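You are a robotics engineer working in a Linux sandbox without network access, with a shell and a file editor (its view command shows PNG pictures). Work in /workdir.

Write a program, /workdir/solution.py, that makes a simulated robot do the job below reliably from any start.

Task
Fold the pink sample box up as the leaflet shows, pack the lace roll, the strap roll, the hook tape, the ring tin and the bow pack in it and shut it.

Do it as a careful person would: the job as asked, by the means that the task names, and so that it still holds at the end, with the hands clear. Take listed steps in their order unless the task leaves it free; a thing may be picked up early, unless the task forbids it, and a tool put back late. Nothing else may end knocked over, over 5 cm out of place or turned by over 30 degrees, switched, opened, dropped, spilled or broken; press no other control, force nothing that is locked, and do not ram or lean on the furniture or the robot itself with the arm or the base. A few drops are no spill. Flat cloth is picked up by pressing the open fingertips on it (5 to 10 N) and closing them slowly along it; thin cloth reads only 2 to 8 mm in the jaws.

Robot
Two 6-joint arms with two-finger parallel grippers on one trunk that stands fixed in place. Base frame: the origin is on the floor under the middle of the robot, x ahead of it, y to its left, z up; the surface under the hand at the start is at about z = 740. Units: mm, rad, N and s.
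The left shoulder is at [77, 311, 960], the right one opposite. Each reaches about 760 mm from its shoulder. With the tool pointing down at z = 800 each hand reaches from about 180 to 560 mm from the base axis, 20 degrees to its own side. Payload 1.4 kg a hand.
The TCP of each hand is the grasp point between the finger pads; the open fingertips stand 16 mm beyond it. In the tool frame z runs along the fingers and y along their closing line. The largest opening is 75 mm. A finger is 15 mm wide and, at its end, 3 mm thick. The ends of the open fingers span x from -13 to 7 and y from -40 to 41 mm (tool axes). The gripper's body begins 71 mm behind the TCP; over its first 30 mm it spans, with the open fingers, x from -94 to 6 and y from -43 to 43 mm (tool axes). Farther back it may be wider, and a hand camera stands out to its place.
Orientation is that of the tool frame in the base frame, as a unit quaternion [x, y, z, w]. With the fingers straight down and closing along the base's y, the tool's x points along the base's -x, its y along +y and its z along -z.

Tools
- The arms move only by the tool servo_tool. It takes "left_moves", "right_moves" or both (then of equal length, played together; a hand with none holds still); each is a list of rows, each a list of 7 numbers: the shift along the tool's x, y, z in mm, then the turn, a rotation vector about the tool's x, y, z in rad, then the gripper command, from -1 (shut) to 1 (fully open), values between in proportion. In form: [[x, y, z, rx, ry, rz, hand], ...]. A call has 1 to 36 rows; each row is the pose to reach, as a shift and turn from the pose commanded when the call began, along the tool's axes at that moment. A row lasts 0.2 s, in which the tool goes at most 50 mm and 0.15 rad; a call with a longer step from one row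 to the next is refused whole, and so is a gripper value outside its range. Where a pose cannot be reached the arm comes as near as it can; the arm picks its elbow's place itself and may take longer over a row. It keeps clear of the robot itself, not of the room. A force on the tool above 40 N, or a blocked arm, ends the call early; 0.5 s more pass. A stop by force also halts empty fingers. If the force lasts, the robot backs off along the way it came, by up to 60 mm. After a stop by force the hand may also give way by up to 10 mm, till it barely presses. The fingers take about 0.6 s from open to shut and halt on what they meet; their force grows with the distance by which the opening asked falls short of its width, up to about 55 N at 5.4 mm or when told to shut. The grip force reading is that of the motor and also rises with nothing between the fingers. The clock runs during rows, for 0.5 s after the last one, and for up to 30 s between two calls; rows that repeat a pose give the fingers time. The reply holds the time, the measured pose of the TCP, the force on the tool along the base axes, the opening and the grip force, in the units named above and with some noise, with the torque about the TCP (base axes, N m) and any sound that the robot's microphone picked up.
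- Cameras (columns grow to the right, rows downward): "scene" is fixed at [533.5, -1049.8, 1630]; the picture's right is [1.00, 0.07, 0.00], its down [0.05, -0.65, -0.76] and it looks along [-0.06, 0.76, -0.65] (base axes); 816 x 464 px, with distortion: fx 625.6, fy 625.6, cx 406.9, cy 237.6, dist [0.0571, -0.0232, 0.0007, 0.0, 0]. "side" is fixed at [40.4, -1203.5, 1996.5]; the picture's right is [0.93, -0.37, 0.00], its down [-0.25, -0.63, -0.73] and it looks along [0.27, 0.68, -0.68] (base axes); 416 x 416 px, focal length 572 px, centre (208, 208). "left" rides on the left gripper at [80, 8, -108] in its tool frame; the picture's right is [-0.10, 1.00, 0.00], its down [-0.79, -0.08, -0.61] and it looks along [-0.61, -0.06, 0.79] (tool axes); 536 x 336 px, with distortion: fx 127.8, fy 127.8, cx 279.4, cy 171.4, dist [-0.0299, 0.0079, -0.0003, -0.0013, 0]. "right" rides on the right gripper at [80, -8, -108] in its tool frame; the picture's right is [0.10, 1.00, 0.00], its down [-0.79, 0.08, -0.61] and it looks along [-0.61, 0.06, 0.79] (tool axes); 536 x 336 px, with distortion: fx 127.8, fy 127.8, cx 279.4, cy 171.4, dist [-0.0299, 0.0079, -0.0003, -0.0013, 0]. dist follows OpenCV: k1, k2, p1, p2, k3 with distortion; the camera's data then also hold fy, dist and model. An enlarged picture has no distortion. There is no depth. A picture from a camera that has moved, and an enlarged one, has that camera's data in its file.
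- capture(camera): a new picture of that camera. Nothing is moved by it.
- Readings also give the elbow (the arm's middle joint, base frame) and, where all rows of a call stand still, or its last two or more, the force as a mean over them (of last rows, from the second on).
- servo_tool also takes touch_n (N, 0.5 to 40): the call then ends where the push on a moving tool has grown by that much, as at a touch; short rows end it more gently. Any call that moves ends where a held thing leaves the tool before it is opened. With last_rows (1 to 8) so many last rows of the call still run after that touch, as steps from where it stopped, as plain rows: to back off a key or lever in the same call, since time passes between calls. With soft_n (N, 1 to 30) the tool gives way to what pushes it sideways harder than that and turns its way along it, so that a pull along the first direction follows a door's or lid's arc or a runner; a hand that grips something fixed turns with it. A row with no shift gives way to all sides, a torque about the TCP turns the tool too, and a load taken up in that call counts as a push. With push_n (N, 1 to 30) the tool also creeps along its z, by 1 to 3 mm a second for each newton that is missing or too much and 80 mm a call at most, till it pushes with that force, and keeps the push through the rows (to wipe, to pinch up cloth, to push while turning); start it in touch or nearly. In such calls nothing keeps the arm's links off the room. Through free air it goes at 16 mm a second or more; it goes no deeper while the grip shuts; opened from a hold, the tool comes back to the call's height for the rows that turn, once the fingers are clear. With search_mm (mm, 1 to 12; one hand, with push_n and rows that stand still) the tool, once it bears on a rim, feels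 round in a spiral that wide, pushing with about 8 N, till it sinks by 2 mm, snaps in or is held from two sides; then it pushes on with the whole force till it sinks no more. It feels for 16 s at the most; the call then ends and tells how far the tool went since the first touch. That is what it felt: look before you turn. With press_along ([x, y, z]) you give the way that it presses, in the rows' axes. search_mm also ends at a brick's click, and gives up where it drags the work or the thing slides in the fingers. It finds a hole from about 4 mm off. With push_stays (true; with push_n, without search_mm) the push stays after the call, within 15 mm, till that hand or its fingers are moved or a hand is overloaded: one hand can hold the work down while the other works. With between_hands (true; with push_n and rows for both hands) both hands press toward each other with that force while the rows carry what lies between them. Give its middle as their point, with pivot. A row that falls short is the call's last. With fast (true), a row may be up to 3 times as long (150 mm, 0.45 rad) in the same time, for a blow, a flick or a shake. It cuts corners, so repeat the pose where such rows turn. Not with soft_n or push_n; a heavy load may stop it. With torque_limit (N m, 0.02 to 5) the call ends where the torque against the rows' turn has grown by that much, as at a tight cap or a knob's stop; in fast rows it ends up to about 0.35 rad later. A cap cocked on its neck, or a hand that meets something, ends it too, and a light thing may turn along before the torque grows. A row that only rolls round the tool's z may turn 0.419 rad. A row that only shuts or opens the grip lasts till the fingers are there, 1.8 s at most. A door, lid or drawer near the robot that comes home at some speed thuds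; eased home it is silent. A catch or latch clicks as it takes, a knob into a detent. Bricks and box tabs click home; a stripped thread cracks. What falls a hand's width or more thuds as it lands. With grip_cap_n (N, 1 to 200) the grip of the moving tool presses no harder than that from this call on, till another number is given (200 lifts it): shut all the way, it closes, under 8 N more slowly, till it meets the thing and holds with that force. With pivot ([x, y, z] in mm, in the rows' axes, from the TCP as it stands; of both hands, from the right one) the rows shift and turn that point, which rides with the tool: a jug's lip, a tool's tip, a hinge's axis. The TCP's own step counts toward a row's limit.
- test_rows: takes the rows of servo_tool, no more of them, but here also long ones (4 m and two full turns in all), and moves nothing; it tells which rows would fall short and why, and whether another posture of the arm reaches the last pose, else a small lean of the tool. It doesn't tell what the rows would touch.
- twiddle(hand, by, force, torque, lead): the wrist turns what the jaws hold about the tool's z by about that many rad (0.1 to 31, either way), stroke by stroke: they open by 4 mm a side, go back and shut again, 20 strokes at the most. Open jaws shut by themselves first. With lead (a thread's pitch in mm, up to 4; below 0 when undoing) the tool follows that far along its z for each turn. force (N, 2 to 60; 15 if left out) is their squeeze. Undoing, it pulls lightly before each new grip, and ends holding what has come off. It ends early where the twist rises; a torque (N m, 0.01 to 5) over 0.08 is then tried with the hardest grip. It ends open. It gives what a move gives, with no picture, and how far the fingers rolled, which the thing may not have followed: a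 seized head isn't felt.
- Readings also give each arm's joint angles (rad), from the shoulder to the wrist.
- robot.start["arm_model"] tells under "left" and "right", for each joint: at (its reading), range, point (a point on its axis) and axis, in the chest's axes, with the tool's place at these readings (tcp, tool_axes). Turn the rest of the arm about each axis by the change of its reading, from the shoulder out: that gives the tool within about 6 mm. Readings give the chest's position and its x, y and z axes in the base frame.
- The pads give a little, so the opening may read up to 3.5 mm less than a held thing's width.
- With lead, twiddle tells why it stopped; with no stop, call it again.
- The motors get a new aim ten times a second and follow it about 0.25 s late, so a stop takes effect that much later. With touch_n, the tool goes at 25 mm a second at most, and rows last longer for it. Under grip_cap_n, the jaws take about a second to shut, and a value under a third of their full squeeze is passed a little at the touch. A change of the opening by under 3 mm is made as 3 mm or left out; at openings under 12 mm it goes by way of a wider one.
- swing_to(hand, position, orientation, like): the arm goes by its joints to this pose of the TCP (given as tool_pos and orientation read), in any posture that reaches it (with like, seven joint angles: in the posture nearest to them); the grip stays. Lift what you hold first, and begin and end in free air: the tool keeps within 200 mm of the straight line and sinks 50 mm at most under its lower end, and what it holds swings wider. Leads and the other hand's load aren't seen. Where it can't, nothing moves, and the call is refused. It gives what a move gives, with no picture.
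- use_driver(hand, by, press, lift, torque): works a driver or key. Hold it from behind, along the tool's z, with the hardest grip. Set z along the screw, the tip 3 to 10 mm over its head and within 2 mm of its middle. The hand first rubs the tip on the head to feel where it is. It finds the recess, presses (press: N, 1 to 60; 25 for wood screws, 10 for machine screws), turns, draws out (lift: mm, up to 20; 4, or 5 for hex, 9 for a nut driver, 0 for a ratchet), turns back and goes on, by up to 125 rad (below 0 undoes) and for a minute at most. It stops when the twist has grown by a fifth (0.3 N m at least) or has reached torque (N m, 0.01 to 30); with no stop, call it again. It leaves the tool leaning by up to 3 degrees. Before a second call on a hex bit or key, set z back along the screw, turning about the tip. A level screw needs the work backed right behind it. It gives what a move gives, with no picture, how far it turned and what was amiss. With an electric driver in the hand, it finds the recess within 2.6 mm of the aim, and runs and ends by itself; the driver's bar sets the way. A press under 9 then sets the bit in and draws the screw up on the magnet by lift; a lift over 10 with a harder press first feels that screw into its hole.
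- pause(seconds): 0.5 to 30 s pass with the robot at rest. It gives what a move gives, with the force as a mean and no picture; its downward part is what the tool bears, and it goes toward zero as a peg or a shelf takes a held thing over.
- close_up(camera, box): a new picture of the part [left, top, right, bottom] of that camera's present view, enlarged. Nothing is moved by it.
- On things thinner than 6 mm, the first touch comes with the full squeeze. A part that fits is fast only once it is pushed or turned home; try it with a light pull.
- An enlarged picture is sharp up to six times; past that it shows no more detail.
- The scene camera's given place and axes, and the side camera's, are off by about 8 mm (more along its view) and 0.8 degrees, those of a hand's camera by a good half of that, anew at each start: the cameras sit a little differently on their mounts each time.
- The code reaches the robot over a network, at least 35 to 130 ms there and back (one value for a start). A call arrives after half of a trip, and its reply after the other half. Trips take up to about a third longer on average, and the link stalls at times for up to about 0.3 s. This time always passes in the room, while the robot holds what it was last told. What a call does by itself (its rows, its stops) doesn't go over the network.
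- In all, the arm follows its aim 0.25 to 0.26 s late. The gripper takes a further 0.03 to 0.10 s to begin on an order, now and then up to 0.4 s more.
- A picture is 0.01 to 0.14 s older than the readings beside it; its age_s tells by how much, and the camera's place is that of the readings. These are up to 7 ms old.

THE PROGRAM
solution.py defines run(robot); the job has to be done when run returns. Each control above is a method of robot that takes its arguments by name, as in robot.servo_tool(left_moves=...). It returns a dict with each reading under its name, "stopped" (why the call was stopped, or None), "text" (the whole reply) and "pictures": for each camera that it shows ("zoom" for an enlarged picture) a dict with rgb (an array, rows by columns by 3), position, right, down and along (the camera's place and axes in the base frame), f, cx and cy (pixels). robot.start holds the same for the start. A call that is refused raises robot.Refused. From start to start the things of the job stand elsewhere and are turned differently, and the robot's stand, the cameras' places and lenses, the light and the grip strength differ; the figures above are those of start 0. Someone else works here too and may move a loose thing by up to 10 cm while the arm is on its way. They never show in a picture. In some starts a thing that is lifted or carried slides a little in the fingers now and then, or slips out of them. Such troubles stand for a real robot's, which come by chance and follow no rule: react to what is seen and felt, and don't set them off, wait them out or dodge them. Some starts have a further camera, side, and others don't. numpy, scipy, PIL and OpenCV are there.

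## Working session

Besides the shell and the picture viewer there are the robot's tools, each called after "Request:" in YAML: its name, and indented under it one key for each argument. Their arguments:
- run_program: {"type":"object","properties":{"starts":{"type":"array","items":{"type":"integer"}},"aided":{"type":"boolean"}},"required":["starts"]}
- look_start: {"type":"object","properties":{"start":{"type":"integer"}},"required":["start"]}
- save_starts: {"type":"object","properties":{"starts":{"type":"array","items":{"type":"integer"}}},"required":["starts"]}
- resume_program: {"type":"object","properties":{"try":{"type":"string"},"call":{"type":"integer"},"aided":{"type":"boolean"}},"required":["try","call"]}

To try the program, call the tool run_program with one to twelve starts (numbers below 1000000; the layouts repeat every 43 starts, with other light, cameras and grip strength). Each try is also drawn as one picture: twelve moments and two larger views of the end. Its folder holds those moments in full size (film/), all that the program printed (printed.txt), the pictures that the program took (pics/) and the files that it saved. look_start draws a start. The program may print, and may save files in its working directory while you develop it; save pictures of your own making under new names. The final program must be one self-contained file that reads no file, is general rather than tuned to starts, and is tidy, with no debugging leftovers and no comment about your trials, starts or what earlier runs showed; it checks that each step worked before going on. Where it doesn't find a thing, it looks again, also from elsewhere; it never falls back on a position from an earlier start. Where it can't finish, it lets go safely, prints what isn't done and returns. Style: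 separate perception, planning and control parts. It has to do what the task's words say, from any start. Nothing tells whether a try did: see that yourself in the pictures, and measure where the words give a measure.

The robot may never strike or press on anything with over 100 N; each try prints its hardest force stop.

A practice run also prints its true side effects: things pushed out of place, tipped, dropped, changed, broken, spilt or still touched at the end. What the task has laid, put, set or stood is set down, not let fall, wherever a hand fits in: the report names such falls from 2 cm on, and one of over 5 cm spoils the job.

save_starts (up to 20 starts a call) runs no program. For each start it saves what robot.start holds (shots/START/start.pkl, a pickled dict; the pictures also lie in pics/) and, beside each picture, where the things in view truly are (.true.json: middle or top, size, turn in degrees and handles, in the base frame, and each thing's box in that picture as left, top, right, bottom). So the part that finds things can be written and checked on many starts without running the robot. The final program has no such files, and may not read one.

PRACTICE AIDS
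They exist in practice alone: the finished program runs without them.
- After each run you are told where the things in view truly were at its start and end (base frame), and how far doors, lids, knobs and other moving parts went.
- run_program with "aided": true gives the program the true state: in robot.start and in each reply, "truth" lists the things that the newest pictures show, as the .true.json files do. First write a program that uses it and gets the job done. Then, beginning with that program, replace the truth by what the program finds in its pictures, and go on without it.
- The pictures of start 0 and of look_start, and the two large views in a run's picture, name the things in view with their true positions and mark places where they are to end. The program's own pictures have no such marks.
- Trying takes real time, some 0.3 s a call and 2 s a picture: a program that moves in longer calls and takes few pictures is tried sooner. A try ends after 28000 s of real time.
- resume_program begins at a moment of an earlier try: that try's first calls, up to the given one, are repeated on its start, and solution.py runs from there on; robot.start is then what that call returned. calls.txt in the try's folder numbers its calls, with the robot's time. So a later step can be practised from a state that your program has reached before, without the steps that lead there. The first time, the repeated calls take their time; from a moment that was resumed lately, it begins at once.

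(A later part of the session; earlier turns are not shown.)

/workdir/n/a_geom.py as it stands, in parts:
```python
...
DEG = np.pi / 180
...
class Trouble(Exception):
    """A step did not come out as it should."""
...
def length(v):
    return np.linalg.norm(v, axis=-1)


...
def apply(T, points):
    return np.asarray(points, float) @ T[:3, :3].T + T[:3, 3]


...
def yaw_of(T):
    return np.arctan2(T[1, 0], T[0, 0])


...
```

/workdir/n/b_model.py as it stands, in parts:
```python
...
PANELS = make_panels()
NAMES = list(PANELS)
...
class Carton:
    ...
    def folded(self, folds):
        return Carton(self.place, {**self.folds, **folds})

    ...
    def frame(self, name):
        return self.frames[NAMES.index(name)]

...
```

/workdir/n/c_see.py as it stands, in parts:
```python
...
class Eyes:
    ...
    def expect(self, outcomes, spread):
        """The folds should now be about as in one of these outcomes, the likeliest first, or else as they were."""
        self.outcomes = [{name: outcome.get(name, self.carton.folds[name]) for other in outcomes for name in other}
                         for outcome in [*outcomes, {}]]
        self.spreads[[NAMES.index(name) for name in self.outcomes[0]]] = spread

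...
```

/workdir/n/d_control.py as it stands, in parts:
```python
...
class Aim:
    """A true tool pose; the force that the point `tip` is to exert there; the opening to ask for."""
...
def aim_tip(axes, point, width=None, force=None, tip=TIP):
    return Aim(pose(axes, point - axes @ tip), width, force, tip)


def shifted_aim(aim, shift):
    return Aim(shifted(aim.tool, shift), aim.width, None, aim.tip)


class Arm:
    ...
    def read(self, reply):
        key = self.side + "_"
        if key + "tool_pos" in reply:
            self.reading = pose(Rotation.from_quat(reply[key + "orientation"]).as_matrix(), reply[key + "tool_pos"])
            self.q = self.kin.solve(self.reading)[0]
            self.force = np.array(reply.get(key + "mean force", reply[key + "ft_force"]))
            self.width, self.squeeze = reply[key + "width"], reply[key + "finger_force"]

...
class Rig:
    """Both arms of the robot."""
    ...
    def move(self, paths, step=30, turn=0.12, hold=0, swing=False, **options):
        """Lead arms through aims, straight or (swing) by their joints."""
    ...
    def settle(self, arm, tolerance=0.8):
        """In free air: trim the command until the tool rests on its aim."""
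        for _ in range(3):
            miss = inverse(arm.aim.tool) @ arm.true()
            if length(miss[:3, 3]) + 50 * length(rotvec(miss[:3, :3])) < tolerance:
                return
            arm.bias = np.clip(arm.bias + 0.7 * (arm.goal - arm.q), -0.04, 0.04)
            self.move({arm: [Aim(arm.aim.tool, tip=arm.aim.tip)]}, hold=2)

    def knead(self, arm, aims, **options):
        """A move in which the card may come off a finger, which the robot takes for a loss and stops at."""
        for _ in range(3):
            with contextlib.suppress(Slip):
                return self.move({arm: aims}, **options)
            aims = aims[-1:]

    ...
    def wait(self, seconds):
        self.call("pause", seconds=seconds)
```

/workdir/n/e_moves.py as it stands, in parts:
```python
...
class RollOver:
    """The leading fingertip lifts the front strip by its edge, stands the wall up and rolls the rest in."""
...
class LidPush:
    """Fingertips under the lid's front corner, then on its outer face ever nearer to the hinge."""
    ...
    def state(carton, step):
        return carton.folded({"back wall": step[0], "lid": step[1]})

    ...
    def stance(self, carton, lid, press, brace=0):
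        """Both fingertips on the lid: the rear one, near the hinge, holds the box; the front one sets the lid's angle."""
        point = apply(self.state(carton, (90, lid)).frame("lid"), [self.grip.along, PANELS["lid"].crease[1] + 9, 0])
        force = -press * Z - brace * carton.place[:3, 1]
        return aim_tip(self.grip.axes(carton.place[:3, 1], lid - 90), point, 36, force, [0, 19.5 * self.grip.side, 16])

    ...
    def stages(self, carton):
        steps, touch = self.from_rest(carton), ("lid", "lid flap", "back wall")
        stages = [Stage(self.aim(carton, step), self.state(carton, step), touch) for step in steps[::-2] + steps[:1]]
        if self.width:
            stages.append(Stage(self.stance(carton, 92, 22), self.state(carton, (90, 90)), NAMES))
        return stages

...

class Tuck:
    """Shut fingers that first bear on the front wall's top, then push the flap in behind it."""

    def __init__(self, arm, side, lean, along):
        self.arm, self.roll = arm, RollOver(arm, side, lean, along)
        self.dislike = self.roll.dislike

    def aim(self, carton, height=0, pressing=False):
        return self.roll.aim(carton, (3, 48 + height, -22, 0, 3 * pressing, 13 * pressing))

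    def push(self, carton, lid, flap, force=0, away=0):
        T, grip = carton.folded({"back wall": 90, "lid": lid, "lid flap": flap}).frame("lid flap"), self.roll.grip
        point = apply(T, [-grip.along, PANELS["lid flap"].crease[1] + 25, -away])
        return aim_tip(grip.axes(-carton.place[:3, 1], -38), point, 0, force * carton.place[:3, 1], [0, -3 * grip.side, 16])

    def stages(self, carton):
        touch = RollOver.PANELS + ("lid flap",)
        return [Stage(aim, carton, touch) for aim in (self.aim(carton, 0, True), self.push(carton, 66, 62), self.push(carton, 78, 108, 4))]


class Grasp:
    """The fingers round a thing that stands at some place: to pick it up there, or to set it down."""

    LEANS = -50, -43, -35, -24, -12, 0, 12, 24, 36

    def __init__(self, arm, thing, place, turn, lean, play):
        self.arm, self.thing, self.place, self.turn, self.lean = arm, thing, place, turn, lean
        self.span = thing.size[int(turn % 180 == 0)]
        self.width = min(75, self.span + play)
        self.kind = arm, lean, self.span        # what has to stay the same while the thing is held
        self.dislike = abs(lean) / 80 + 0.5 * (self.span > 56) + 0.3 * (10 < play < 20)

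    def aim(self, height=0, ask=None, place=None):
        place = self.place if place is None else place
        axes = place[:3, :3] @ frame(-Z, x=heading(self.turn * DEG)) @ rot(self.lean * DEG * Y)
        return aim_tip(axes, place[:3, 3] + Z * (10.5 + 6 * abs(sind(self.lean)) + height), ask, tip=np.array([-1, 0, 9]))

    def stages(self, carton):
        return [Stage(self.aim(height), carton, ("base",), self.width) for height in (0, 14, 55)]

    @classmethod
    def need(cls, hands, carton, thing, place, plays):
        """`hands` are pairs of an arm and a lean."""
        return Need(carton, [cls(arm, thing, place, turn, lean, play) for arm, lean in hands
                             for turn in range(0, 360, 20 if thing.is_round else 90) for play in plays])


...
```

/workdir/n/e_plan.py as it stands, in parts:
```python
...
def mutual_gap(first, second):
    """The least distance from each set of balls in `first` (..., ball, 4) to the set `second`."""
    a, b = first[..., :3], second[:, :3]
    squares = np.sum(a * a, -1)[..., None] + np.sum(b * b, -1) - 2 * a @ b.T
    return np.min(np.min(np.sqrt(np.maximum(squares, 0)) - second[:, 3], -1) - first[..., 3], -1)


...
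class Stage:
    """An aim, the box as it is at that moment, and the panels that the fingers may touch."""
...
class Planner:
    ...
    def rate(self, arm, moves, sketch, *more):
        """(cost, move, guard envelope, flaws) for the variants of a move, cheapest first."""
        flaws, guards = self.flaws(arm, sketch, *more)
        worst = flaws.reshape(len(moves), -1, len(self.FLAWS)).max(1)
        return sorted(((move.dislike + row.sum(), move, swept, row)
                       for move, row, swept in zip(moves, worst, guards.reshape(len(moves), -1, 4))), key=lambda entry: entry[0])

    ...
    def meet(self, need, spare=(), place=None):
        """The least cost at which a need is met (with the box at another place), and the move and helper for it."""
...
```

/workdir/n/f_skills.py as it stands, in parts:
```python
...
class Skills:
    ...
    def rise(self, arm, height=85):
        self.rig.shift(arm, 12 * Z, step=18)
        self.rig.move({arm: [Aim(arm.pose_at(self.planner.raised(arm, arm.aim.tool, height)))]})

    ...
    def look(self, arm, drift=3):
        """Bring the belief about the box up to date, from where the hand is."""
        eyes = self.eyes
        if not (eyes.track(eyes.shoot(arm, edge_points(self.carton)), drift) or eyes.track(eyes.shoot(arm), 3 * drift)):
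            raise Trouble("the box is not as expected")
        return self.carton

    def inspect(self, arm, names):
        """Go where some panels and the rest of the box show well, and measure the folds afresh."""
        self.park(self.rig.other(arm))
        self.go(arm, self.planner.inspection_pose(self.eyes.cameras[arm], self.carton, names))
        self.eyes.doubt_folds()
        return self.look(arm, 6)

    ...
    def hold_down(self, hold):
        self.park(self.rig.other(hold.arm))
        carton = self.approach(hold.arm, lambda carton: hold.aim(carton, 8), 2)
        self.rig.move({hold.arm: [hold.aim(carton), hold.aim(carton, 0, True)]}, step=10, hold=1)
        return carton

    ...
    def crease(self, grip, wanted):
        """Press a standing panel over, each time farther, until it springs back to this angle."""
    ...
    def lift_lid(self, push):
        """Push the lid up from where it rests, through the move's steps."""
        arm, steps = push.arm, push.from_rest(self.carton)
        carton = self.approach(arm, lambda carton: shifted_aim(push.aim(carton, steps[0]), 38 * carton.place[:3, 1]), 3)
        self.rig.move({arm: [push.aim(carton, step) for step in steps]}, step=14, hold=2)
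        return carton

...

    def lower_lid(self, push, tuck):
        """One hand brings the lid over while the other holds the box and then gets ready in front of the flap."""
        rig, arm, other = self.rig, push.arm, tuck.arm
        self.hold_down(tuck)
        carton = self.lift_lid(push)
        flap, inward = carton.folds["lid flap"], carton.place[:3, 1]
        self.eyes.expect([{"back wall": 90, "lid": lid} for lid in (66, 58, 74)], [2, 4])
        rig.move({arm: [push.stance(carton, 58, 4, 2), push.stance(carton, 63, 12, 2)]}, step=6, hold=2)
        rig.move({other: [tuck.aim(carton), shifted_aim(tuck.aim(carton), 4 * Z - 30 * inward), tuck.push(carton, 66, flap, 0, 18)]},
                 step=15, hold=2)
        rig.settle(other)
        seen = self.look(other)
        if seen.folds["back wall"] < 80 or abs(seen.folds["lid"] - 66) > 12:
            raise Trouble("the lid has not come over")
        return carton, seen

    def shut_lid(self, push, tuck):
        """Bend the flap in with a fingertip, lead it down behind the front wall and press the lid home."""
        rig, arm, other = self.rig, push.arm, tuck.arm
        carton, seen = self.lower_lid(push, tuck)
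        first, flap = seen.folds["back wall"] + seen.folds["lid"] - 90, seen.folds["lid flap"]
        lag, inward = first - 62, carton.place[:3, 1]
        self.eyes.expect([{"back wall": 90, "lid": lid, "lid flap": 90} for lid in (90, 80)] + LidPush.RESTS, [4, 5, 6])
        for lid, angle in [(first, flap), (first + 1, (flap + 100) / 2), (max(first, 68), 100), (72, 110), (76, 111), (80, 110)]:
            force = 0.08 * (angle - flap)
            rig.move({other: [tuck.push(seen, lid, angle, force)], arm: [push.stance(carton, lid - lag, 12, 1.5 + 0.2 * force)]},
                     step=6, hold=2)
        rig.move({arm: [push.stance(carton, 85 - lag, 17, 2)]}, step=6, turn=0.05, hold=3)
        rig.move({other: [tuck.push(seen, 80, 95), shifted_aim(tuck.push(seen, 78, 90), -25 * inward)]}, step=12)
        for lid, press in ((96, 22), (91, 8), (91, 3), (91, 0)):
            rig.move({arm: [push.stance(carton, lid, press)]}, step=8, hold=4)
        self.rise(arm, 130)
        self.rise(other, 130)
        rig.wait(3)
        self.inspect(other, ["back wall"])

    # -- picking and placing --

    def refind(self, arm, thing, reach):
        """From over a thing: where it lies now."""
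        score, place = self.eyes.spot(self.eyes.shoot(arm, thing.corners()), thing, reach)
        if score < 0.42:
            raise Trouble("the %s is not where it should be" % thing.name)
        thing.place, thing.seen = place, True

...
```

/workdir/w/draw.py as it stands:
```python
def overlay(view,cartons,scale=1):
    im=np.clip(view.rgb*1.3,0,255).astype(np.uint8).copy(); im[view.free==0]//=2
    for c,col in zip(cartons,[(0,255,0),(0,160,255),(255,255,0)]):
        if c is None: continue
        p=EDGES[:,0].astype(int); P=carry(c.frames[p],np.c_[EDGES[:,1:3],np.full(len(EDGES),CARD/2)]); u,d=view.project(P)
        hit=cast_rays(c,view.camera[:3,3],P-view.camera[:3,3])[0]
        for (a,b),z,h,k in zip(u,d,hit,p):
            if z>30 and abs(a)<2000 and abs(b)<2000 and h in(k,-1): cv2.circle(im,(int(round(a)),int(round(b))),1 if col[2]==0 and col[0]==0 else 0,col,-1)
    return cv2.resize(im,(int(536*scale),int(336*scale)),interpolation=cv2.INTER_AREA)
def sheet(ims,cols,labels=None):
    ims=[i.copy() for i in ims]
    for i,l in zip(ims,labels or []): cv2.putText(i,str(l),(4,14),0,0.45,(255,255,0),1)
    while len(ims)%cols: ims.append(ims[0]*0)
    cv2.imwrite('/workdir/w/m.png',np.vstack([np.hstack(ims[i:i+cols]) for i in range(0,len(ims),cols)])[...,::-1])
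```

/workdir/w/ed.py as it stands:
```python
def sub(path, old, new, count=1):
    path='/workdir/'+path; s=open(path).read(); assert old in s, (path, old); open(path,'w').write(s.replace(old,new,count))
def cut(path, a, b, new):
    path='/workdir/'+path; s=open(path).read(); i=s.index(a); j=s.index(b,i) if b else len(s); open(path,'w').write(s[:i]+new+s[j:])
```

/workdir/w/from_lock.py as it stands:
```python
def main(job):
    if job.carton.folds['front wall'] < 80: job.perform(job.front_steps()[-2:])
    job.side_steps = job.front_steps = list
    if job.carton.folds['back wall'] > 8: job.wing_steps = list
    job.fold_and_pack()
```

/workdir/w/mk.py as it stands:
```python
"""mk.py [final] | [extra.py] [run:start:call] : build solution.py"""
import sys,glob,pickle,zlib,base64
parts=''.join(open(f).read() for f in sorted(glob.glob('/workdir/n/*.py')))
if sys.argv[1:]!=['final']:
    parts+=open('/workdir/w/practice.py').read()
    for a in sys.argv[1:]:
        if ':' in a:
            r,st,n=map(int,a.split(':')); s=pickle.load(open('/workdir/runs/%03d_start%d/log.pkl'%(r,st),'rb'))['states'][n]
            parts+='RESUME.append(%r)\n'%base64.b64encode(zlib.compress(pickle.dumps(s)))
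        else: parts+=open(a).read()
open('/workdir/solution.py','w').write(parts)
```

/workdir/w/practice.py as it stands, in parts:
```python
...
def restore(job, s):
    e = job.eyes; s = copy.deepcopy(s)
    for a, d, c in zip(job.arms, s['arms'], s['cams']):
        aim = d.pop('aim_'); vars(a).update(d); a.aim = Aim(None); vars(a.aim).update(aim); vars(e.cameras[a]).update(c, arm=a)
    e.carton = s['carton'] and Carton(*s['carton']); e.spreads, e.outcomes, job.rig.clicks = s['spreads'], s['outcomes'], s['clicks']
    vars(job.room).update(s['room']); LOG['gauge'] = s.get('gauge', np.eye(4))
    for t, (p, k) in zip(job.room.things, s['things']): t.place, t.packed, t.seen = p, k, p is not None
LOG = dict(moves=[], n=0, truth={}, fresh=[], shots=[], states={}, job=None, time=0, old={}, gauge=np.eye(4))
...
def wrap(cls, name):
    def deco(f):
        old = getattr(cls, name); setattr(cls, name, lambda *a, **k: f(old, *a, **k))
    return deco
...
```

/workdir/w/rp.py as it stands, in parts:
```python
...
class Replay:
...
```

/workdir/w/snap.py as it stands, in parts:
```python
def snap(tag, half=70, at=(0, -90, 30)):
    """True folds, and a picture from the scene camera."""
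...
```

```bash
cd /workdir; cat > w/e75.py <<'EOF'
import sys; sys.path.insert(0,'/workdir/w')
from ed import *
cut('n/e_moves.py', 'class Tuck:', 'class Grasp:', '''class Tuck:
    """A hand that first bears on the front wall's top, then takes the lid's corner: a fingertip on the lid, one on the flap."""

    INSET = 32          # of the fingertip on the lid, from the flap's crease
    # the lid's fold, the flap's, the outer fingertip's distance from the crease, push down, push inward
    LEAD = [(72, 85, 25, 2.5, 0.6), (73, 108, 22, 2.5, 1.4), (77, 110, 21, 3, 1.4), (81, 104, 20, 4, 1.4)]

    def __init__(self, arm, side, lean, along):
        self.arm, self.roll = arm, RollOver(arm, side, lean, along)
        self.dislike = self.roll.dislike

    def aim(self, carton, height=0, pressing=False):
        return self.roll.aim(carton, (3, 48 + height, -22, 0, 3 * pressing, 13 * pressing))

    def point(self, carton, name, beyond, lid, flap=0):
        """A point of the outer face of the lid or its flap, so far beyond the crease between them."""
        T = carton.folded({"back wall": 90, "lid": lid, "lid flap": flap}).frame(name)
        return apply(T, [-self.roll.grip.along, PANELS["lid flap"].crease[1] + beyond, 0])

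    def on_lid(self, carton, lid, tilt, width, down=0, inward=0):
        grip, way = self.roll.grip, carton.place[:3, 1]
        axes = grip.axes(-way, tilt)
        tip = np.array([5 * np.clip(-10 * axes[2, 0], -1, 1), -grip.side * width / 2, 16])
        return aim_tip(axes, self.point(carton, "lid", -self.INSET, lid), width, inward * way - down * Z, tip)

    def pinch(self, carton, lid, flap, reach):
        """The tilt and the opening with which the outer fingertip lies on the flap."""
        span = self.point(carton, "lid flap", reach, lid, flap) - self.point(carton, "lid", -self.INSET, lid)
        return np.arcsin(span[2] / length(span)) / DEG, length(span)

    def corner(self, carton, step):
        return self.on_lid(carton, step[0], *self.pinch(carton, *step[:3]), *step[3:])

    def stages(self, carton):
        aims = [self.aim(carton, 0, True), self.on_lid(carton, 60, -12, 70), self.corner(carton, self.LEAD[-1]),
                self.on_lid(carton, 90, -4, 48, 12)]
        return [Stage(aim, state, NAMES) for aim, state in zip(aims, [carton] + [LidPush.state(carton, (90, lid)) for lid in (60, 81, 90)])]


''')
cut('n/f_skills.py', '    def lower_lid(', '    # -- picking and placing', '''    def lower_lid(self, push, tuck):
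        """One hand brings the lid over while the other holds the box and then goes over the lid's corner."""
        rig, arm, other = self.rig, push.arm, tuck.arm
        self.hold_down(tuck)
        carton = self.lift_lid(push)
        self.eyes.expect([{"back wall": 90, "lid": lid} for lid in (62, 54, 70)], [2, 4])
        rig.move({arm: [push.stance(carton, 57, 4, 2), push.stance(carton, 60, 12, 2)]}, step=6, hold=2)
        away = [shifted_aim(tuck.aim(carton), height * Z - 32 * carton.place[:3, 1]) for height in (4, 95)]
        rig.move({other: [tuck.aim(carton), *away, tuck.on_lid(carton, 48, -12, 70)]}, step=18, hold=2)
        rig.settle(other)
        seen = self.look(other)
        if seen.folds["back wall"] < 80 or abs(seen.folds["lid"] - 62) > 15:
            raise Trouble("the lid has not come over")
        return seen

    def shut_lid(self, push, tuck):
        """Take the lid by its corner, bend the flap in, lead it down behind the front wall and press the lid home."""
        rig, arm = self.rig, tuck.arm
        carton = self.lower_lid(push, tuck)
        tilt, width = tuck.pinch(carton, 72, carton.folds["lid flap"], 27)
        self.eyes.expect([{"back wall": 90, "lid": lid, "lid flap": 90} for lid in (90, 80)] + LidPush.RESTS, [4, 5, 6])
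        rig.move({arm: [tuck.on_lid(carton, lid, tilt, 70, down) for lid, down in ((56, 0), (64, 1), (72, 2))]}, step=10, hold=2)
        rig.knead(arm, [tuck.on_lid(carton, 72, tilt, width, 2)], hold=2)
        for step in tuck.LEAD:
            rig.knead(arm, [tuck.corner(carton, step)], step=5, turn=0.05, hold=2)
        for lid, tilt, down in ((81, -16, 4), (86, -8, 8), (90, -4, 12), (91, -4, 16), (90, -4, 0)):
            rig.knead(arm, [tuck.on_lid(carton, lid, tilt, 48, down)], step=6, turn=0.06, hold=3)
        self.rise(push.arm, 130)
        self.rise(arm, 130)
        rig.wait(3)
        self.inspect(arm, ["back wall"])

''')
EOF
python3 w/e75.py; sed -n 140,165p n/e_plan.py
cat > w/z5.py <<'EOF'
@wrap(Skills, 'shut_lid')
def _(old, self, push, tuck):
    LOG['watch'] = [push.arm, tuck.arm]; move = Rig.move
    def spy(rig, paths, **k):
        try: move(rig, paths, **k)
        finally:
            if push.arm.aim.force.any() or tuck.arm.aim.force.any() and LOG.get('began'): LOG['began'] = 1; snap('   ', 90, (0, 0, 60))
    Rig.move = spy
    try: old(self, push, tuck)
    finally: Rig.move = move
    snap('end', 90, (0, 0, 60)); self.rig.wait(20); snap('later', 90, (0, 0, 60)); raise Stop
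EOF
python3 w/mk.py w/snap.py w/from_lock.py w/z5.py 73:8:793
```

```text
        best = UNFIT, None, None
        for arm, group in need.moves.items():
            moves = [entry for entry in self.rate(arm, *group, None, spare, motion) if entry[0] < best[0]]
            if moves:
                helpers = self.rate(self.other(arm), *need.helpers[self.other(arm)], None, spare, motion)[:200]
                costs, guards = (np.array([entry[k] for entry in helpers]) for k in (0, 2))
                for cost, move, swept, _ in moves:
                    count = np.searchsorted(costs, best[0] - cost)
                    totals = cost + costs[:count] + arms_flaw(guards[:count], swept)
                    if count and totals.min() < best[0]:
                        best = totals.min(), move, helpers[totals.argmin()][1]
        return best

    def grasps(self, carton, thing, places):
        """The least cost of taking a thing to one of some places (each with its dislike), and the two grasps for it."""
        picks, best = {}, (UNFIT, None, None)
        hands = list(itertools.product(self.arms, Grasp.LEANS))
        for cost, grasp, _, _ in self.alone(Grasp.need(hands, carton, thing, thing.place, (24, 14)), [thing]):
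            picks.setdefault(grasp.kind, (cost, grasp))
        least = min(cost for cost, _ in picks.values())
        hands = [hand for hand in hands if any(cost < least + 4 and kind[:2] == hand for kind, (cost, _) in picks.items())]
        for place, dislike in sorted(places, key=lambda entry: entry[1]):
            if least + dislike < best[0]:
                for cost, grasp, _, _ in self.alone(Grasp.need(hands, carton, thing, place, (9,)), [thing]):
                    if dislike + cost + picks[grasp.kind][0] < best[0]:
                        best = dislike + cost + picks[grasp.kind][0], picks[grasp.kind][1], grasp
```

Request:
resume_program:
  try: "073_start8"
  call: 793
  aided: true

```text
start 8: the program ran to its end; ended at 1678 s after 140 calls; force stops 0; side effects: none; picture: runs/075_start8/film.png
truly, at the start (base frame, mm): pink sample box middle [437.0, 170.0, 741.0], turned 17.0 degrees; lace roll middle [688.0, 434.0, 752.0], turned 0.0 degrees; pink sample box inside top [436.0, 172.0, 743.0], turned 17.0 degrees; strap roll middle [524.0, 506.0, 749.0], turned -83.0 degrees; hook tape middle [338.0, -212.0, 754.0], turned -118.0 degrees; ring tin middle [365.0, -137.0, 750.0], turned -81.0 degrees; bow pack middle [412.0, -317.0, 751.0], turned -5.0 degrees; pink sample box left back ear middle [288.0, 232.0, 741.0], turned to 0.0 degrees (shut 90.0, open 0.0); pink sample box left side middle [318.0, 133.0, 741.0], turned to 0.0 degrees (shut 90.0, open 0.0); pink sample box back wall middle [406.0, 270.0, 741.0], turned to -0.0 degrees (shut 90.0, open 0.0); pink sample box left front ear middle [350.0, 31.0, 741.0], turned to -0.0 degrees (shut 90.0, open 0.0); pink sample box left lid wing middle [266.0, 333.0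, 741.0], turned to 0.0 degrees (shut 90.0, open 0.0); pink sample box lid middle [376.0, 364.0, 741.0], turned to -0.0 degrees (shut 90.0, open 0.0); pink sample box front wall middle [468.0, 71.0, 741.0], turned to -0.0 degrees (shut 90.0, open 0.0); pink sample box right back ear middle [524.0, 306.0, 741.0], turned to 0.0 degrees (shut 90.0, open 0.0); pink sample box wall top middle [476.0, 46.0, 741.0], turned to -0.0 degrees (shut 90.0, open 0.0)
truly, at the end (base frame, mm): pink sample box middle [505.0, -37.0, 741.0], turned 17.0 degrees; lace roll middle [572.0, -52.0, 755.0], turned -63.0 degrees; pink sample box inside top [505.0, -35.0, 743.0], turned 17.0 degrees; strap roll middle [447.0, -18.0, 752.0], turned 15.0 degrees; hook tape middle [546.0, 13.0, 757.0], turned -20.0 degrees; ring tin middle [503.0, -27.0, 753.0], turned -2.0 degrees; bow pack middle [463.0, -82.0, 754.0], turned 18.0 degrees; pink sample box lid flap middle [442.0, 164.0, 902.0], turned to 65.5 degrees (shut 90.0, open 0.0); pink sample box left lid wing middle [366.0, 82.0, 843.0], turned to 88.0 degrees (shut 90.0, open 0.0); pink sample box lid middle [456.0, 122.0, 829.0], turned to 4.9 degrees (shut 90.0, open 0.0); pink sample box right lid wing middle [552.0, 141.0, 843.0], turned to 88.6 degrees (shut 90.0, open 0.0); pink sample box left side middle [408.0, -67.0, 764.0], turned to 88.8 degrees (shut 90.0, open 0.0); pink sample box wall top middle [529.0, -112.0, 787.0], turned to 83.4 degrees (shut 90.0, open 0.0); pink sample box left back ear middle [409.0, 16.0, 764.0], turned to 87.8 degrees (shut 90.0, open 0.0); pink sample box front wall middle [530.0, -115.0, 764.0], turned to 89.4 degrees (shut 90.0, open 0.0); pink sample box inner wall middle [528.0, -108.0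, 765.0], turned to 95.7 degrees (shut 90.0, open 0.0)
truly, parts that move: pink sample box left back ear turns from 90 (shut) to 0 (open) degrees: 0 at the start, 0 to 87.8 on the way, 87.8 at the end; pink sample box left side turns from 90 (shut) to 0 (open) degrees: 0 at the start, 0 to 88.8 on the way, 88.8 at the end; pink sample box back wall turns from 90 (shut) to 0 (open) degrees: -0 at the start, -0 to 42.8 on the way, 42.8 at the end; pink sample box left front ear turns from 90 (shut) to 0 (open) degrees: -0 at the start, -0 to 89.6 on the way, 89.6 at the end; pink sample box left lid wing turns from 90 (shut) to 0 (open) degrees: 0 at the start, 0 to 88 on the way, 88 at the end; pink sample box lid turns from 90 (shut) to 0 (open) degrees: -0 at the start, -0 to 4.9 on the way, 4.9 at the end; pink sample box front wall turns from 90 (shut) to 0 (open) degrees: -0 at the start, -0 to 89.4 on the way, 89.4 at the end; pink sample box right back ear turns from 90 (shut) to 0 (open) degrees: 0 at the start, 0 to 87.5 on the way, 87.5 at the end
shutting the lid: the hands cannot get at it; trying again
shutting the lid: the hands cannot get at it; trying again
shutting the lid: the hands cannot get at it; trying again
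shutting the lid: the hands cannot get at it; trying again
shutting the lid: the hands cannot get at it; trying again
shutting the lid: the hands cannot get at it; trying again
933/1677s FAILED shutting the lid Trouble('it does not stay as it should')
```

```bash
cd /workdir; cat w/rp.py; cat runs/075_start8/log.txt | head -20 | cut -c1-220; ls w | head -100
```

```text
"""Replay helpers: exec this; then R=Replay(run,start); R.view(i)"""
import sys,glob,pickle,cv2,numpy as np,copy
sys.path.insert(0,'/workdir/w'); import mock
ns=mock.load(open('/workdir/w/draw.py').read()); globals().update({k:v for k,v in ns.items() if not k.startswith('__') and k!='run'})
class Replay:
    def __init__(s,run,start=None):
        s.dir=glob.glob('/workdir/runs/%03d_start%s'%(run,'*' if start is None else start))[0]; s.start=int(s.dir.split('start')[-1])
        s.log=pickle.load(open(s.dir+'/log.pkl','rb')); s.shots=s.log['shots']
        s.job=Job(mock.Mock(s.start if s.start<20 else 0)); LOG['job']=s.job; s.eyes=s.job.eyes
        if 'kin' in s.log:
            for a,k in zip(s.job.arms,s.log['kin']): vars(a.kin).update(k)
    def index(s,n): return [x['n'] for x in s.shots].index(n)
    def view(s,i,calib=None):
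        x=s.shots[i]; LOG['job']=s.job; restore(s.job,x['state']); LOG['truth']=x['truth']; LOG['fresh']=x['fresh']; LOG['n']=x['n']
        if calib is not None:
            LOG['gauge']=calib.get('gauge',np.eye(4)); vars(s.job.room).update(calib['room'])
            for a,d in zip(s.job.arms,calib['arms']):
                for k in 'mount offsets flex eye cast'.split(): setattr(a,k,d[k])
        p=dict(x['picture']); p['rgb']=cv2.imdecode(p['rgb'],1); arm=s.job.arms[x['side']=='right']
        s.job.rig.call=lambda *a,**k: dict(pictures=dict(zoom=p))
        return s.eyes.shoot(arm)
793/0s == state: shutting the lid
793/0s best_place from cost 10.0: None [] 10s
803/1440s  see l  0.92/54/0.01 (498 -32 17) fw=87 wt=84 iw=97 bw=43 lid=5 lf=65 rs=88 rfe=91 rbe=86 rlw=90 ls=88 lfe=95 lbe=88 llw=89 | err [-0.6  1.6 -1. ] 0.2  0.7s
807/1450s  see r  0.92/155/0.01 (499 -32 17)  | err [ 0.4  1.7 -0.2] 0.2 fw:-2 0.1s
816/1459s  see l  0.81/35/0.01 (497 -32 17)  | err [-1.6  1.6 -0. ] -0.0 lf:-2 lfe:+6 0.0s
816/1459s  see r  0.92/83/0.01 (498 -35 17)  | err [-0.8 -0.9 -0.3] 0.2 rlw:+2 lfe:+6 0.0s
816/1459s  things 
816/1459s == state: shutting the lid
816/1459s best_place from cost 10.0: None [] 9s
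826/1482s  see l  0.92/56/0.00 (497 -33 17)  | err [-1.1  1.4 -1.1] 0.1 bw:-2 lid:+2 rlw:+2 0.7s
830/1492s  see r  0.91/155/0.01 (499 -33 17)  | err [ 0.3  1.4 -0.1] 0.2 fw:-2 bw:-2 lid:+2 0.1s
839/1502s  see l  0.82/34/0.01 (498 -33 17) lfe=98 | err [-0.7  1.5 -0.1] 0.1 lid:+2 lf:-2 lfe:+8 0.0s
839/1502s  see r  0.91/84/0.01 (499 -35 17)  | err [ 0.2 -1.2 -0.2] 0.1 bw:-2 lid:+2 lf:-2 rlw:+2 lfe:+8 0.0s
839/1502s  things 
839/1502s == state: shutting the lid
839/1502s best_place from cost 10.0: None [] 9s
849/1524s  see l  0.95/58/0.01 (497 -33 17)  | err [-1.2  1.3 -1.1] 0.1 rlw:+2 0.7s
853/1534s  see r  0.92/155/0.01 (499 -32 17)  | err [ 0.2  1.7 -0.3] 0.2 fw:-2 0.1s
862/1544s  see l  0.80/36/0.02 (498 -32 17)  | err [-0.5  2.5 -0. ] 0.2 lf:-2 rlw:+2 lfe:+10 0.0s
862/1544s  see r  0.91/83/0.01 (498 -35 17)  | err [-0.5 -1.3 -0.3] 0.3 lf:-2 rlw:+2 lfe:+10 0.1s
a.png
base.py
blank.png
build.sh
cal0.pkl
cam.py
cam0.py
col.py
draw.py
e1.py
e10.py
e11.py
e12.py
e2.py
e3.py
e4.py
e5.py
e6.py
e7.py
e75.py
e8.py
e9.py
ed.py
fit0.py
from_lock.py
last.sh
leaf.png
lg.py
m.png
m2.png
maps.py
maps2.py
mk.py
mock.py
mock16.txt
mock8.txt
mocks
mocks.sh
mont.py
n_before_job
o1.py
o1.txt
o2.py
o2.txt
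o3.py
o4.py
o5.py
o6.py
ov.py
practice.py
prim.py
ref.npy
rooms.json
rp.py
sh.py
snap.py
sol_058.py
src_054
t1.py
t2.py
t3.py
t4.py
t5.py
t6.py
t7.py
t8.py
t9.py
tc.py
tk.py
v.py
verbose.py
x1.py
x2.py
x3.py
y1.py
y2.py
z1.py
z2.py
z3.py
z4.py
z5.py
```

```bash
cd /workdir; cat > w/q1.py <<'EOF'
exec(open('/workdir/w/rp.py').read())
R=Replay(74); x=R.shots[2]; restore(R.job,x['state']); job=R.job; c=job.carton; pl=job.planner
print(c.place[:3,3], yaw_of(c.place)/DEG, c.folds)
np.set_printoptions(precision=2,suppress=True,linewidth=200)
need=LidPush.need(job.arms,c,True)
print(pl.FLAWS)
for grp in (need.moves,need.helpers):
    for arm,g in grp.items():
        for cost,m,gd,row in pl.rate(arm,*g)[:6]:
            gr=m.grip if hasattr(m,'grip') else m.roll.grip
            print(arm.side,type(m).__name__,gr.side,gr.lean,gr.along,round(cost,2),row)
(arm,g),=need.moves.items(); (arm2,g2),=need.helpers.items()
A=pl.rate(arm,*g); B=pl.rate(arm2,*g2)
out=[]
for ca,ma,ga,_ in A:
    for cb,mb,gb,_ in B:
        if ca+cb<8: out.append((mutual_gap(gb,ga),ca,cb,ma,mb,ga,gb))
out.sort(key=lambda e:-e[0])
for gap,ca,cb,ma,mb,ga,gb in out[:8]:
    na=len(ma.stages(c)); nb=len(mb.stages(c))
    print(round(gap),round(ca,2),round(cb,2),ma.grip.side,ma.grip.lean,ma.grip.along,'|',mb.roll.grip.side,mb.roll.grip.lean,mb.roll.grip.along)
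    print(np.array([[mutual_gap(b,a) for a in ga.reshape(na,-1,4)] for b in gb.reshape(nb,-1,4)]).round())
EOF
OMP_NUM_THREADS=1 python3 w/q1.py
```

```text
[412.8  -1.7 740.3] 39.20573818757372 {'base': np.float64(0.0), 'front wall': np.float64(89.01957611472092), 'wall top': np.float64(84.06309953027926), 'inner wall': np.float64(96.59764605976726), 'back wall': np.float64(42.72788039492002), 'lid': np.float64(5.13920109213108), 'lid flap': np.float64(65.45745128005628), 'right side': np.float64(88.71627893739672), 'right front ear': np.float64(90.76005727737231), 'right back ear': np.float64(87.25958550576382), 'right lid wing': np.float64(89.71617736523942), 'left side': np.float64(89.61016472367737), 'left front ear': np.float64(92.85976905404775), 'left back ear': np.float64(87.60747316611238), 'left lid wing': np.float64(87.75168527725025)}
('reach', 'lead', 'card', 'table', 'support', 'furniture', 'things', 'trunk', 'arms')
left LidPush 1 16 0 0.3 [0.   0.03 0.   0.   0.   0.   0.   0.01 0.  ]
left LidPush 1 8 0 0.38 [0.   0.   0.   0.   0.   0.   0.   0.24 0.  ]
left LidPush 1 8 25 0.39 [0. 0. 0. 0. 0. 0. 0. 0. 0.]
left LidPush 1 0 25 0.49 [0.   0.   0.   0.   0.   0.   0.   0.24 0.  ]
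left LidPush 1 16 25 0.55 [0.   0.03 0.   0.   0.   0.   0.   0.   0.  ]
left LidPush 1 24 0 0.62 [0.   0.11 0.1  0.   0.   0.   0.   0.   0.  ]
right Tuck -1 -8 0 0.24 [0. 0. 0. 0. 0. 0. 0. 0. 0.]
right Tuck -1 0 30 0.45 [0.05 0.   0.   0.   0.   0.   0.   0.   0.  ]
right Tuck -1 -8 30 0.64 [0. 0. 0. 0. 0. 0. 0. 0. 0.]
right Tuck -1 -16 0 0.71 [0. 0. 0. 0. 0. 0. 0. 0. 0.]
right Tuck -1 -16 -30 1.11 [0. 0. 0. 0. 0. 0. 0. 0. 0.]
right Tuck -1 -16 30 1.11 [0. 0. 0. 0. 0. 0. 0. 0. 0.]
6 0.89 1.8 1 24 25 | -1 -24 30
[[ 50.  66.  91. 183. 207.  29.]
 [ 30.  40.  66. 148. 171.  34.]
 [ 33.  48.  86. 164. 183.  26.]
 [ 36.  36.  37. 123. 154.   6.]]
2 0.89 1.11 1 24 25 | -1 -16 30
[[ 48.  64.  83. 178. 206.  28.]
 [ 28.  39.  64. 147. 170.  34.]
 [ 31.  46.  84. 163. 182.  25.]
 [ 22.  22.  24. 118. 149.   2.]]
2 0.55 1.8 1 16 25 | -1 -24 30
[[ 48.  65.  89. 181. 206.  26.]
 [ 27.  37.  65. 146. 170.  27.]
 [ 31.  46.  86. 163. 182.  23.]
 [ 33.  33.  35. 121. 152.   2.]]
-1 0.39 1.8 1 8 25 | -1 -24 30
[[ 46.  64.  87. 179. 205.  23.]
 [ 24.  34.  64. 145. 168.  25.]
 [ 28.  44.  85. 162. 181.  20.]
 [ 31.  29.  32. 119. 151.  -1.]]
-2 0.55 1.11 1 16 25 | -1 -16 30
[[ 46.  63.  82. 177. 205.  25.]
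 [ 25.  36.  63. 145. 169.  26.]
 [ 29.  44.  84. 162. 181.  22.]
 [ 20.  18.  22. 116. 148.  -2.]]
-2 0.89 0.64 1 24 25 | -1 -8 30
[[ 46.  63.  80. 175. 206.  25.]
 [ 27.  37.  63. 146. 170.  27.]
 [ 29.  44.  83. 162. 182.  22.]
 [ 15.  13.  21. 117. 149.  -2.]]
-5 0.55 0.64 1 16 25 | -1 -8 30
[[ 45.  62.  79. 173. 205.   9.]
 [ 24.  34.  61. 145. 169.   8.]
 [ 27.  42.  81. 161. 181.  14.]
 [ 14.  10.  21. 115. 148.  -5.]]
-6 0.89 0.45 1 24 25 | -1 0 30
[[ 48.  58.  76. 172. 203.   6.]
 [ 29.  39.  61. 145. 171.  11.]
 [ 32.  46.  77. 163. 182.  15.]
 [  5.   6.  23. 114. 146.  -6.]]
```

```bash
cd /workdir; cat > w/e76.py <<'EOF'
import sys; sys.path.insert(0,'/workdir/w')
from ed import *
sub('n/e_moves.py', 'self.on_lid(carton, 90, -4, 48, 12)]', 'self.on_lid(carton, 90, -16, 62, 12)]')
sub('n/e_moves.py', 'Stage(self.stance(carton, 92, 22), self.state(carton, (90, 90)), NAMES)', 'Stage(self.stance(carton, 60, 12), self.state(carton, (90, 60)), NAMES)')
sub('n/f_skills.py', '''        for lid, tilt, down in ((81, -16, 4), (86, -8, 8), (90, -4, 12), (91, -4, 16), (90, -4, 0)):
            rig.knead(arm, [tuck.on_lid(carton, lid, tilt, 48, down)], step=6, turn=0.06, hold=3)
''', '''        for lid, width, down in ((81, 46, 4), (81, 62, 4), (86, 62, 8), (91, 62, 14), (90, 62, 2)):
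            rig.knead(arm, [tuck.on_lid(carton, lid, -16, width, down)], step=6, turn=0.06, hold=3)
''')
EOF
python3 w/e76.py; OMP_NUM_THREADS=1 python3 w/q1.py | tail -42 | head -22; cat >> w/q1.py <<'EOF'
print(pl.meet(need)[0])
EOF
OMP_NUM_THREADS=1 python3 w/q1.py | tail -1
```

```text
right Tuck -1 -16 -30 1.11 [0. 0. 0. 0. 0. 0. 0. 0. 0.]
right Tuck -1 -16 30 1.11 [0. 0. 0. 0. 0. 0. 0. 0. 0.]
28 0.75 1.8 1 24 25 | -1 -24 30
[[ 50.  66.  91. 183. 207.  46.]
 [ 30.  40.  66. 148. 171.  28.]
 [ 33.  48.  86. 164. 183.  30.]
 [ 45.  62.  72. 163. 195.  43.]]
28 0.75 0.45 1 24 25 | -1 0 30
[[ 48.  58.  76. 172. 203.  44.]
 [ 29.  39.  61. 145. 171.  28.]
 [ 32.  46.  77. 163. 182.  28.]
 [ 32.  38.  61. 152. 185.  31.]]
27 0.75 1.11 1 24 25 | -1 -16 30
[[ 48.  64.  83. 178. 206.  44.]
 [ 28.  39.  64. 147. 170.  27.]
 [ 31.  46.  84. 163. 182.  28.]
 [ 43.  51.  64. 159. 191.  41.]]
26 0.75 0.64 1 24 25 | -1 -8 30
[[ 46.  63.  80. 175. 206.  42.]
 [ 27.  37.  63. 146. 170.  26.]
 [ 29.  44.  83. 162. 182.  26.]
 [ 39.  44.  62. 156. 188.  38.]]
1.802646387351549
```

```bash
cd /workdir; python3 w/mk.py w/snap.py w/from_lock.py w/z5.py 73:8:793
```

```text
(no output)
```

Request:
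resume_program:
  try: "073_start8"
  call: 793
  aided: true

```text
start 8: the program ran to its end; ended at 1515 s after 60 calls; force stops 0; side effects: trim box lid is still touched; picture: runs/076_start8/film.png
truly, at the start (base frame, mm): pink sample box middle [437.0, 170.0, 741.0], turned 17.0 degrees; lace roll middle [688.0, 434.0, 752.0], turned 0.0 degrees; pink sample box inside top [436.0, 172.0, 743.0], turned 17.0 degrees; strap roll middle [524.0, 506.0, 749.0], turned -83.0 degrees; hook tape middle [338.0, -212.0, 754.0], turned -118.0 degrees; ring tin middle [365.0, -137.0, 750.0], turned -81.0 degrees; bow pack middle [412.0, -317.0, 751.0], turned -5.0 degrees; pink sample box left back ear middle [288.0, 232.0, 741.0], turned to 0.0 degrees (shut 90.0, open 0.0); pink sample box left side middle [318.0, 133.0, 741.0], turned to 0.0 degrees (shut 90.0, open 0.0); pink sample box back wall middle [406.0, 270.0, 741.0], turned to -0.0 degrees (shut 90.0, open 0.0); pink sample box left front ear middle [350.0, 31.0, 741.0], turned to -0.0 degrees (shut 90.0, open 0.0); pink sample box left lid wing middle [266.0, 333.0, 741.0], turned to 0.0 degrees (shut 90.0, open 0.0); pink sample box lid middle [376.0, 364.0, 741.0], turned to -0.0 degrees (shut 90.0, open 0.0); pink sample box front wall middle [468.0, 71.0, 741.0], turned to -0.0 degrees (shut 90.0, open 0.0); pink sample box right back ear middle [524.0, 306.0, 741.0], turned to 0.0 degrees (shut 90.0, open 0.0); pink sample box wall top middle [476.0, 46.0, 741.0], turned to -0.0 degrees (shut 90.0, open 0.0)
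truly, at the end (base frame, mm): pink sample box middle [484.0, -10.0, 741.0], turned 9.0 degrees; lace roll middle [549.0, -37.0, 755.0], turned -71.0 degrees; pink sample box inside top [483.0, -9.0, 743.0], turned 9.0 degrees; strap roll middle [429.0, 16.0, 752.0], turned 6.0 degrees; hook tape middle [532.0, 33.0, 757.0], turned -28.0 degrees; ring tin middle [484.0, -2.0, 753.0], turned -10.0 degrees; bow pack middle [436.0, -51.0, 754.0], turned 10.0 degrees; pink sample box lid flap middle [490.0, -48.0, 884.0], turned to 59.0 degrees (shut 90.0, open 0.0); pink sample box lid middle [478.0, 25.0, 837.0], turned to 60.3 degrees (shut 90.0, open 0.0); pink sample box left lid wing middle [384.0, -5.0, 827.0], turned to 87.9 degrees (shut 90.0, open 0.0); pink sample box right lid wing middle [576.0, 27.0, 827.0], turned to 88.6 degrees (shut 90.0, open 0.0); pink sample box wall top middle [497.0, -88.0, 787.0], turned to 83.3 degrees (shut 90.0, open 0.0); pink sample box inner wall middle [496.0, -84.0, 765.0], turned to 95.7 degrees (shut 90.0, open 0.0); pink sample box front wall middle [497.0, -91.0, 764.0], turned to 89.4 degrees (shut 90.0, open 0.0); pink sample box left front ear middle [424.0, -100.0, 765.0], turned to 89.6 degrees (shut 90.0, open 0.0); pink sample box left side middle [383.0, -27.0, 764.0], turned to 88.9 degrees (shut 90.0, open 0.0)
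truly, parts that move: pink sample box left back ear turns from 90 (shut) to 0 (open) degrees: 0 at the start, 0 to 90.1 on the way, 90.1 at the end; pink sample box left side turns from 90 (shut) to 0 (open) degrees: 0 at the start, 0 to 88.9 on the way, 88.9 at the end; pink sample box back wall turns from 90 (shut) to 0 (open) degrees: -0 at the start, -0 to 90.6 on the way, 80.6 at the end; pink sample box left front ear turns from 90 (shut) to 0 (open) degrees: -0 at the start, -0 to 90.9 on the way, 89.6 at the end; pink sample box left lid wing turns from 90 (shut) to 0 (open) degrees: 0 at the start, 0 to 87.9 on the way, 87.9 at the end; pink sample box lid turns from 90 (shut) to 0 (open) degrees: -0 at the start, -0 to 85.9 on the way, 60.3 at the end; pink sample box front wall turns from 90 (shut) to 0 (open) degrees: -0 at the start, -0 to 90.6 on the way, 89.4 at the end; pink sample box right back ear turns from 90 (shut) to 0 (open) degrees: 0 at the start, 0 to 90.1 on the way, 88.8 at the end
853/1514s FINISHED stop
```

```bash
cd /workdir; cat runs/076_start8/log.txt | cut -c1-220
```

```text
793/0s == state: shutting the lid
793/0s >> shut_lid LidPush(l name=back wall side=1 lean=8 along=25) Tuck(r name=front wall side=-1 lean=-8 along=30) cost 2.3
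795/1417s  see r  0.97/158/0.00 (499 -31 17) fw=88 wt=84 iw=96 bw=43 lid=5 lf=67 rs=89 rfe=91 rbe=87 rlw=88 ls=89 lfe=93 lbe=87 llw=88 | err [0.9 3.2 0.4] 0.2 lfe:+4 0.1s
800/1426s  see l  1.02/41/0.00 (500 -32 18)  | err [1.9 1.6 0.3] 0.6 fw:-2 lfe:+3 0.1s
803/1433s NOTE ['taken']
804/1433s     l [ 28. 133.  74.] aim [126.  77.] w35/0 r [-26.   9.  51.] aim [ 6. 48.] w0/44 fw=91 wt=83 iw=96 bw=91 lid=46 lf=66 rs=89 rbe=90 rlw=89 ls=89 lfe=91 lbe=88 box=(499, -35, 18)
806/1436s     l [ 29. 162.  50.] aim [158.  52.] w36/1 r [-25.   9.  51.] aim [ 6. 48.] w0/44 fw=90 lid=58
808/1440s     l [ 29. 161.  47.] aim [158.  52.] w35/0 r [-28.  76. 127.] aim [ 75. 129.] w70/0 bw=90 lid=62 llw=88
810/1442s     l [ 29. 161.  47.] aim [158.  52.] w35/0 r [-29.  75. 129.] aim [ 75. 129.] w70/0 lbe=90
812/1443s     l [ 29. 161.  47.] aim [158.  52.] w35/0 r [-27.  76. 127.] aim [ 75. 129.] w70/0 
814/1444s     l [ 29. 161.  47.] aim [158.  52.] w35/0 r [-28.  75. 128.] aim [ 75. 129.] w70/0 
815/1444s  see r  0.92/56/0.02 (500 -34 17) bw=89 lid=65 | err [2.  0.  0.4] 0.2 wt:+3 iw:+3 lid:+3 rbe:-3 0.1s
817/1447s     l [ 29. 161.  47.] aim [158.  52.] w35/0 r [-29.  48.  81.] aim [48. 86.] w70/0 fw=89 lid=74 lfe=90
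819/1448s     l [ 29. 161.  47.] aim [158.  52.] w35/0 r [-30.  46.  79.] aim [48. 86.] w51/0 lid=76
821/1450s     l [ 29. 161.  47.] aim [158.  52.] w35/0 r [-30.  45.  78.] aim [48. 86.] w44/0 lid=77 lf=68
823/1452s     l [ 29. 161.  47.] aim [158.  52.] w35/0 r [-30.  39.  76.] aim [48. 84.] w35/1 lid=78 lf=72
825/1453s     l [ 29. 161.  47.] aim [158.  52.] w35/0 r [-30.  36.  71.] aim [45. 75.] w35/1 lid=81 lf=64
827/1455s     l [ 29. 161.  47.] aim [158.  52.] w35/0 r [-30.  35.  69.] aim [44. 67.] w35/0 lid=82 lf=59
829/1457s     l [ 29. 161.  47.] aim [158.  52.] w35/0 r [-30.  39.  62.] aim [44. 67.] w46/0 lid=84 lf=48
831/1459s     l [ 29. 161.  47.] aim [158.  52.] w35/0 r [-29.  42.  61.] aim [44. 67.] w62/1 
833/1461s     l [ 29. 161.  47.] aim [158.  52.] w35/0 r [-29.  42.  58.] aim [42. 57.] w62/1 fw=90 bw=91 lid=86 lf=38
835/1464s     l [ 30. 161.  47.] aim [158.  52.] w35/0 r [-28.  43.  58.] aim [42. 46.] w63/3 lf=37
837/1467s     l [ 29. 161.  47.] aim [158.  52.] w35/0 r [-30.  42.  57.] aim [42. 48.] w62/1 bw=90 lf=39
839/1469s     l [ 28. 161.  65.] aim [158.  64.] w35/0 r [-30.  42.  57.] aim [42. 48.] w62/0 bw=91
841/1470s     l [ 29. 143. 131.] aim [141. 130.] w35/0 r [-30.  42.  57.] aim [42. 48.] w62/1 
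849/1489s  see r BAD 0.49/29/0.21 (484 -29 13) bw=57 lid=79 rs=92 ls=83 | err [  7.2 -21.6  -0.6] 3.8 wt:+3 iw:+3 lid:+18 lf:+9 ls:-6 lfe:+4 2.1s
850/1489s  see r  0.89/43/0.02 (477 -10 9) fw=91 bw=68 lid=71 lf=59 ls=92 llw=86 | err [-0.2 -2.2  0.7] -0.6 fw:+2 lid:+10 ls:+3 lfe:+4 llw:-2 2.3s
851/1489s end l [-149.  543.  215.] aim [541. 214.] w75/0 r [  1.  67. 160.] aim [ 68. 161.] w75/0 fw=89 lid=60 lf=59 box=(478, -8, 10)
853/1514s later l [-149.  543.  214.] aim [541. 214.] w75/0 r [  1.  68. 162.] aim [ 68. 161.] w75/0 
853/1514s FINISHED stop
853/1514s == state: shutting the lid
```

```bash
cd /workdir; cat > w/e77.py <<'EOF'
import sys; sys.path.insert(0,'/workdir/w')
from ed import *
sub('n/e_moves.py', 'INSET = 32 ', 'INSET = 28 ')
sub('n/e_moves.py', 'LEAD = [(72, 85, 25, 2.5, 0.6), (73, 108, 22, 2.5, 1.4), (77, 110, 21, 3, 1.4), (81, 104, 20, 4, 1.4)]',
    'LEAD = [(68, 88, 26, 0.3, 1.4), (69, 110, 25, 0.3, 2.8), (74, 110, 25, 0.3, 2.8), (79, 108, 24, 0.6, 2.6)]')
sub('n/e_moves.py', 'self.on_lid(carton, 60, -12, 70)', 'self.on_lid(carton, 60, -10, 70)')
sub('n/e_moves.py', '(60, 81, 90)', '(60, 79, 90)')
sub('n/f_skills.py', 'tuck.on_lid(carton, 48, -12, 70)', 'tuck.on_lid(carton, 48, -10, 70)')
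cut('n/f_skills.py', '        tilt, width = tuck.pinch(', '        rig.wait(3)\n', '''        tilt, width = tuck.pinch(carton, 68, carton.folds["lid flap"], 28)
        self.eyes.expect([{"back wall": 90, "lid": lid, "lid flap": 90} for lid in (90, 80)] + LidPush.RESTS, [4, 5, 6])
        rig.move({arm: [tuck.on_lid(carton, lid, tilt, 70) for lid in (56, 62, 68)]}, step=10, hold=2)
        rig.knead(arm, [tuck.on_lid(carton, 68, tilt, width)], hold=2)
        for step in tuck.LEAD:
            rig.knead(arm, [tuck.corner(carton, step)], step=5, turn=0.05, hold=2)
            rig.settle(arm, 2)
        for lid, tilt, width, down in ((79, -16, 40, 2), (80, -14, 60, 3), (86, -16, 60, 6), (91, -16, 60, 12), (90, -16, 60, 2)):
            rig.knead(arm, [tuck.on_lid(carton, lid, tilt, width, down)], step=6, turn=0.06, hold=3)
        self.rise(push.arm, 210)
        self.rise(arm, 210)
''')
sub('n/f_skills.py', '''        rig.wait(3)
        self.inspect(arm, ["back wall"])''', '''        rig.wait(3)
        self.look(arm, 6)
        self.inspect(arm, ["back wall"])''')
sub('n/d_control.py', '''"""In free air: trim the command until the tool rests on its aim."""''', '''"""In free air, or against something that yields: trim the command until the tool rests on its aim."""''')
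sub('n/d_control.py', 'self.move({arm: [Aim(arm.aim.tool, tip=arm.aim.tip)]}, hold=2)', 'self.move({arm: [Aim(arm.aim.tool, None, arm.aim.force, arm.aim.tip)]}, hold=2)')
EOF
python3 w/e77.py;  OMP_NUM_THREADS=1 python3 w/q1.py | tail -1; grep -n "def raised" -A22 n/e_plan.py; python3 w/mk.py w/snap.py w/from_lock.py w/z5.py 73:8:793
```

```text
2.1192414011603127
216:    def raised(self, arm, tool, height):
217-        """Joints within reach that have the fingertips about this high over the table, or higher."""
218-        lift = max(0, self.room.height + height - apply(tool, TIP)[2])
219-        return arm.kin.within(arm.joints(shifted(tool, Z * lift))[0], 0.03)
220-
221-    def ways(self, arm, start, goal, height):
222-        """Joint waypoints from over one pose to over another, each way with its dislike."""
223-        first, last = self.raised(arm, start, height), self.raised(arm, goal, height)
224-        yield 0, [first, last]
225-        middle = arm.pose_at((first + last) / 2)
226-        aside = cross(Z, unit(goal[:3, 3] - start[:3, 3] + 1e-3 * Y))
227-        for shift in (90, -90, 170, -170):
228-            yield abs(shift) / 600, [first, self.raised(arm, shifted(middle, aside * shift), height), last]
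229-        yield 0.2, [first, np.r_[first[:5], last[5]], last]
230-        yield 0.3, [first, np.r_[last[:5], first[5]], last]
231-        yield 0.5, [first] + [np.r_[q[0], -0.1, 1.3, 1.2, np.pi / 2, q[5]] for q in (first, last)] + [last]
232-
233-    def route(self, arm, aim, carton, load=None):
234-        """The best way to over an aim, clear of the box, the room and the other arm. A load is carried low."""
235-        best, least, other = None, np.inf, self.envelope(self.other(arm))
236-        rim = None if load is None else apply(inverse(arm.aim.tool), load.corners())
237-        for height in (85, 130, 200, 270) if load is None else (25, 50, 70, 130, 180, 225):
238-            for cost, way in self.ways(arm, arm.aim.tool, aim.tool, height):
```

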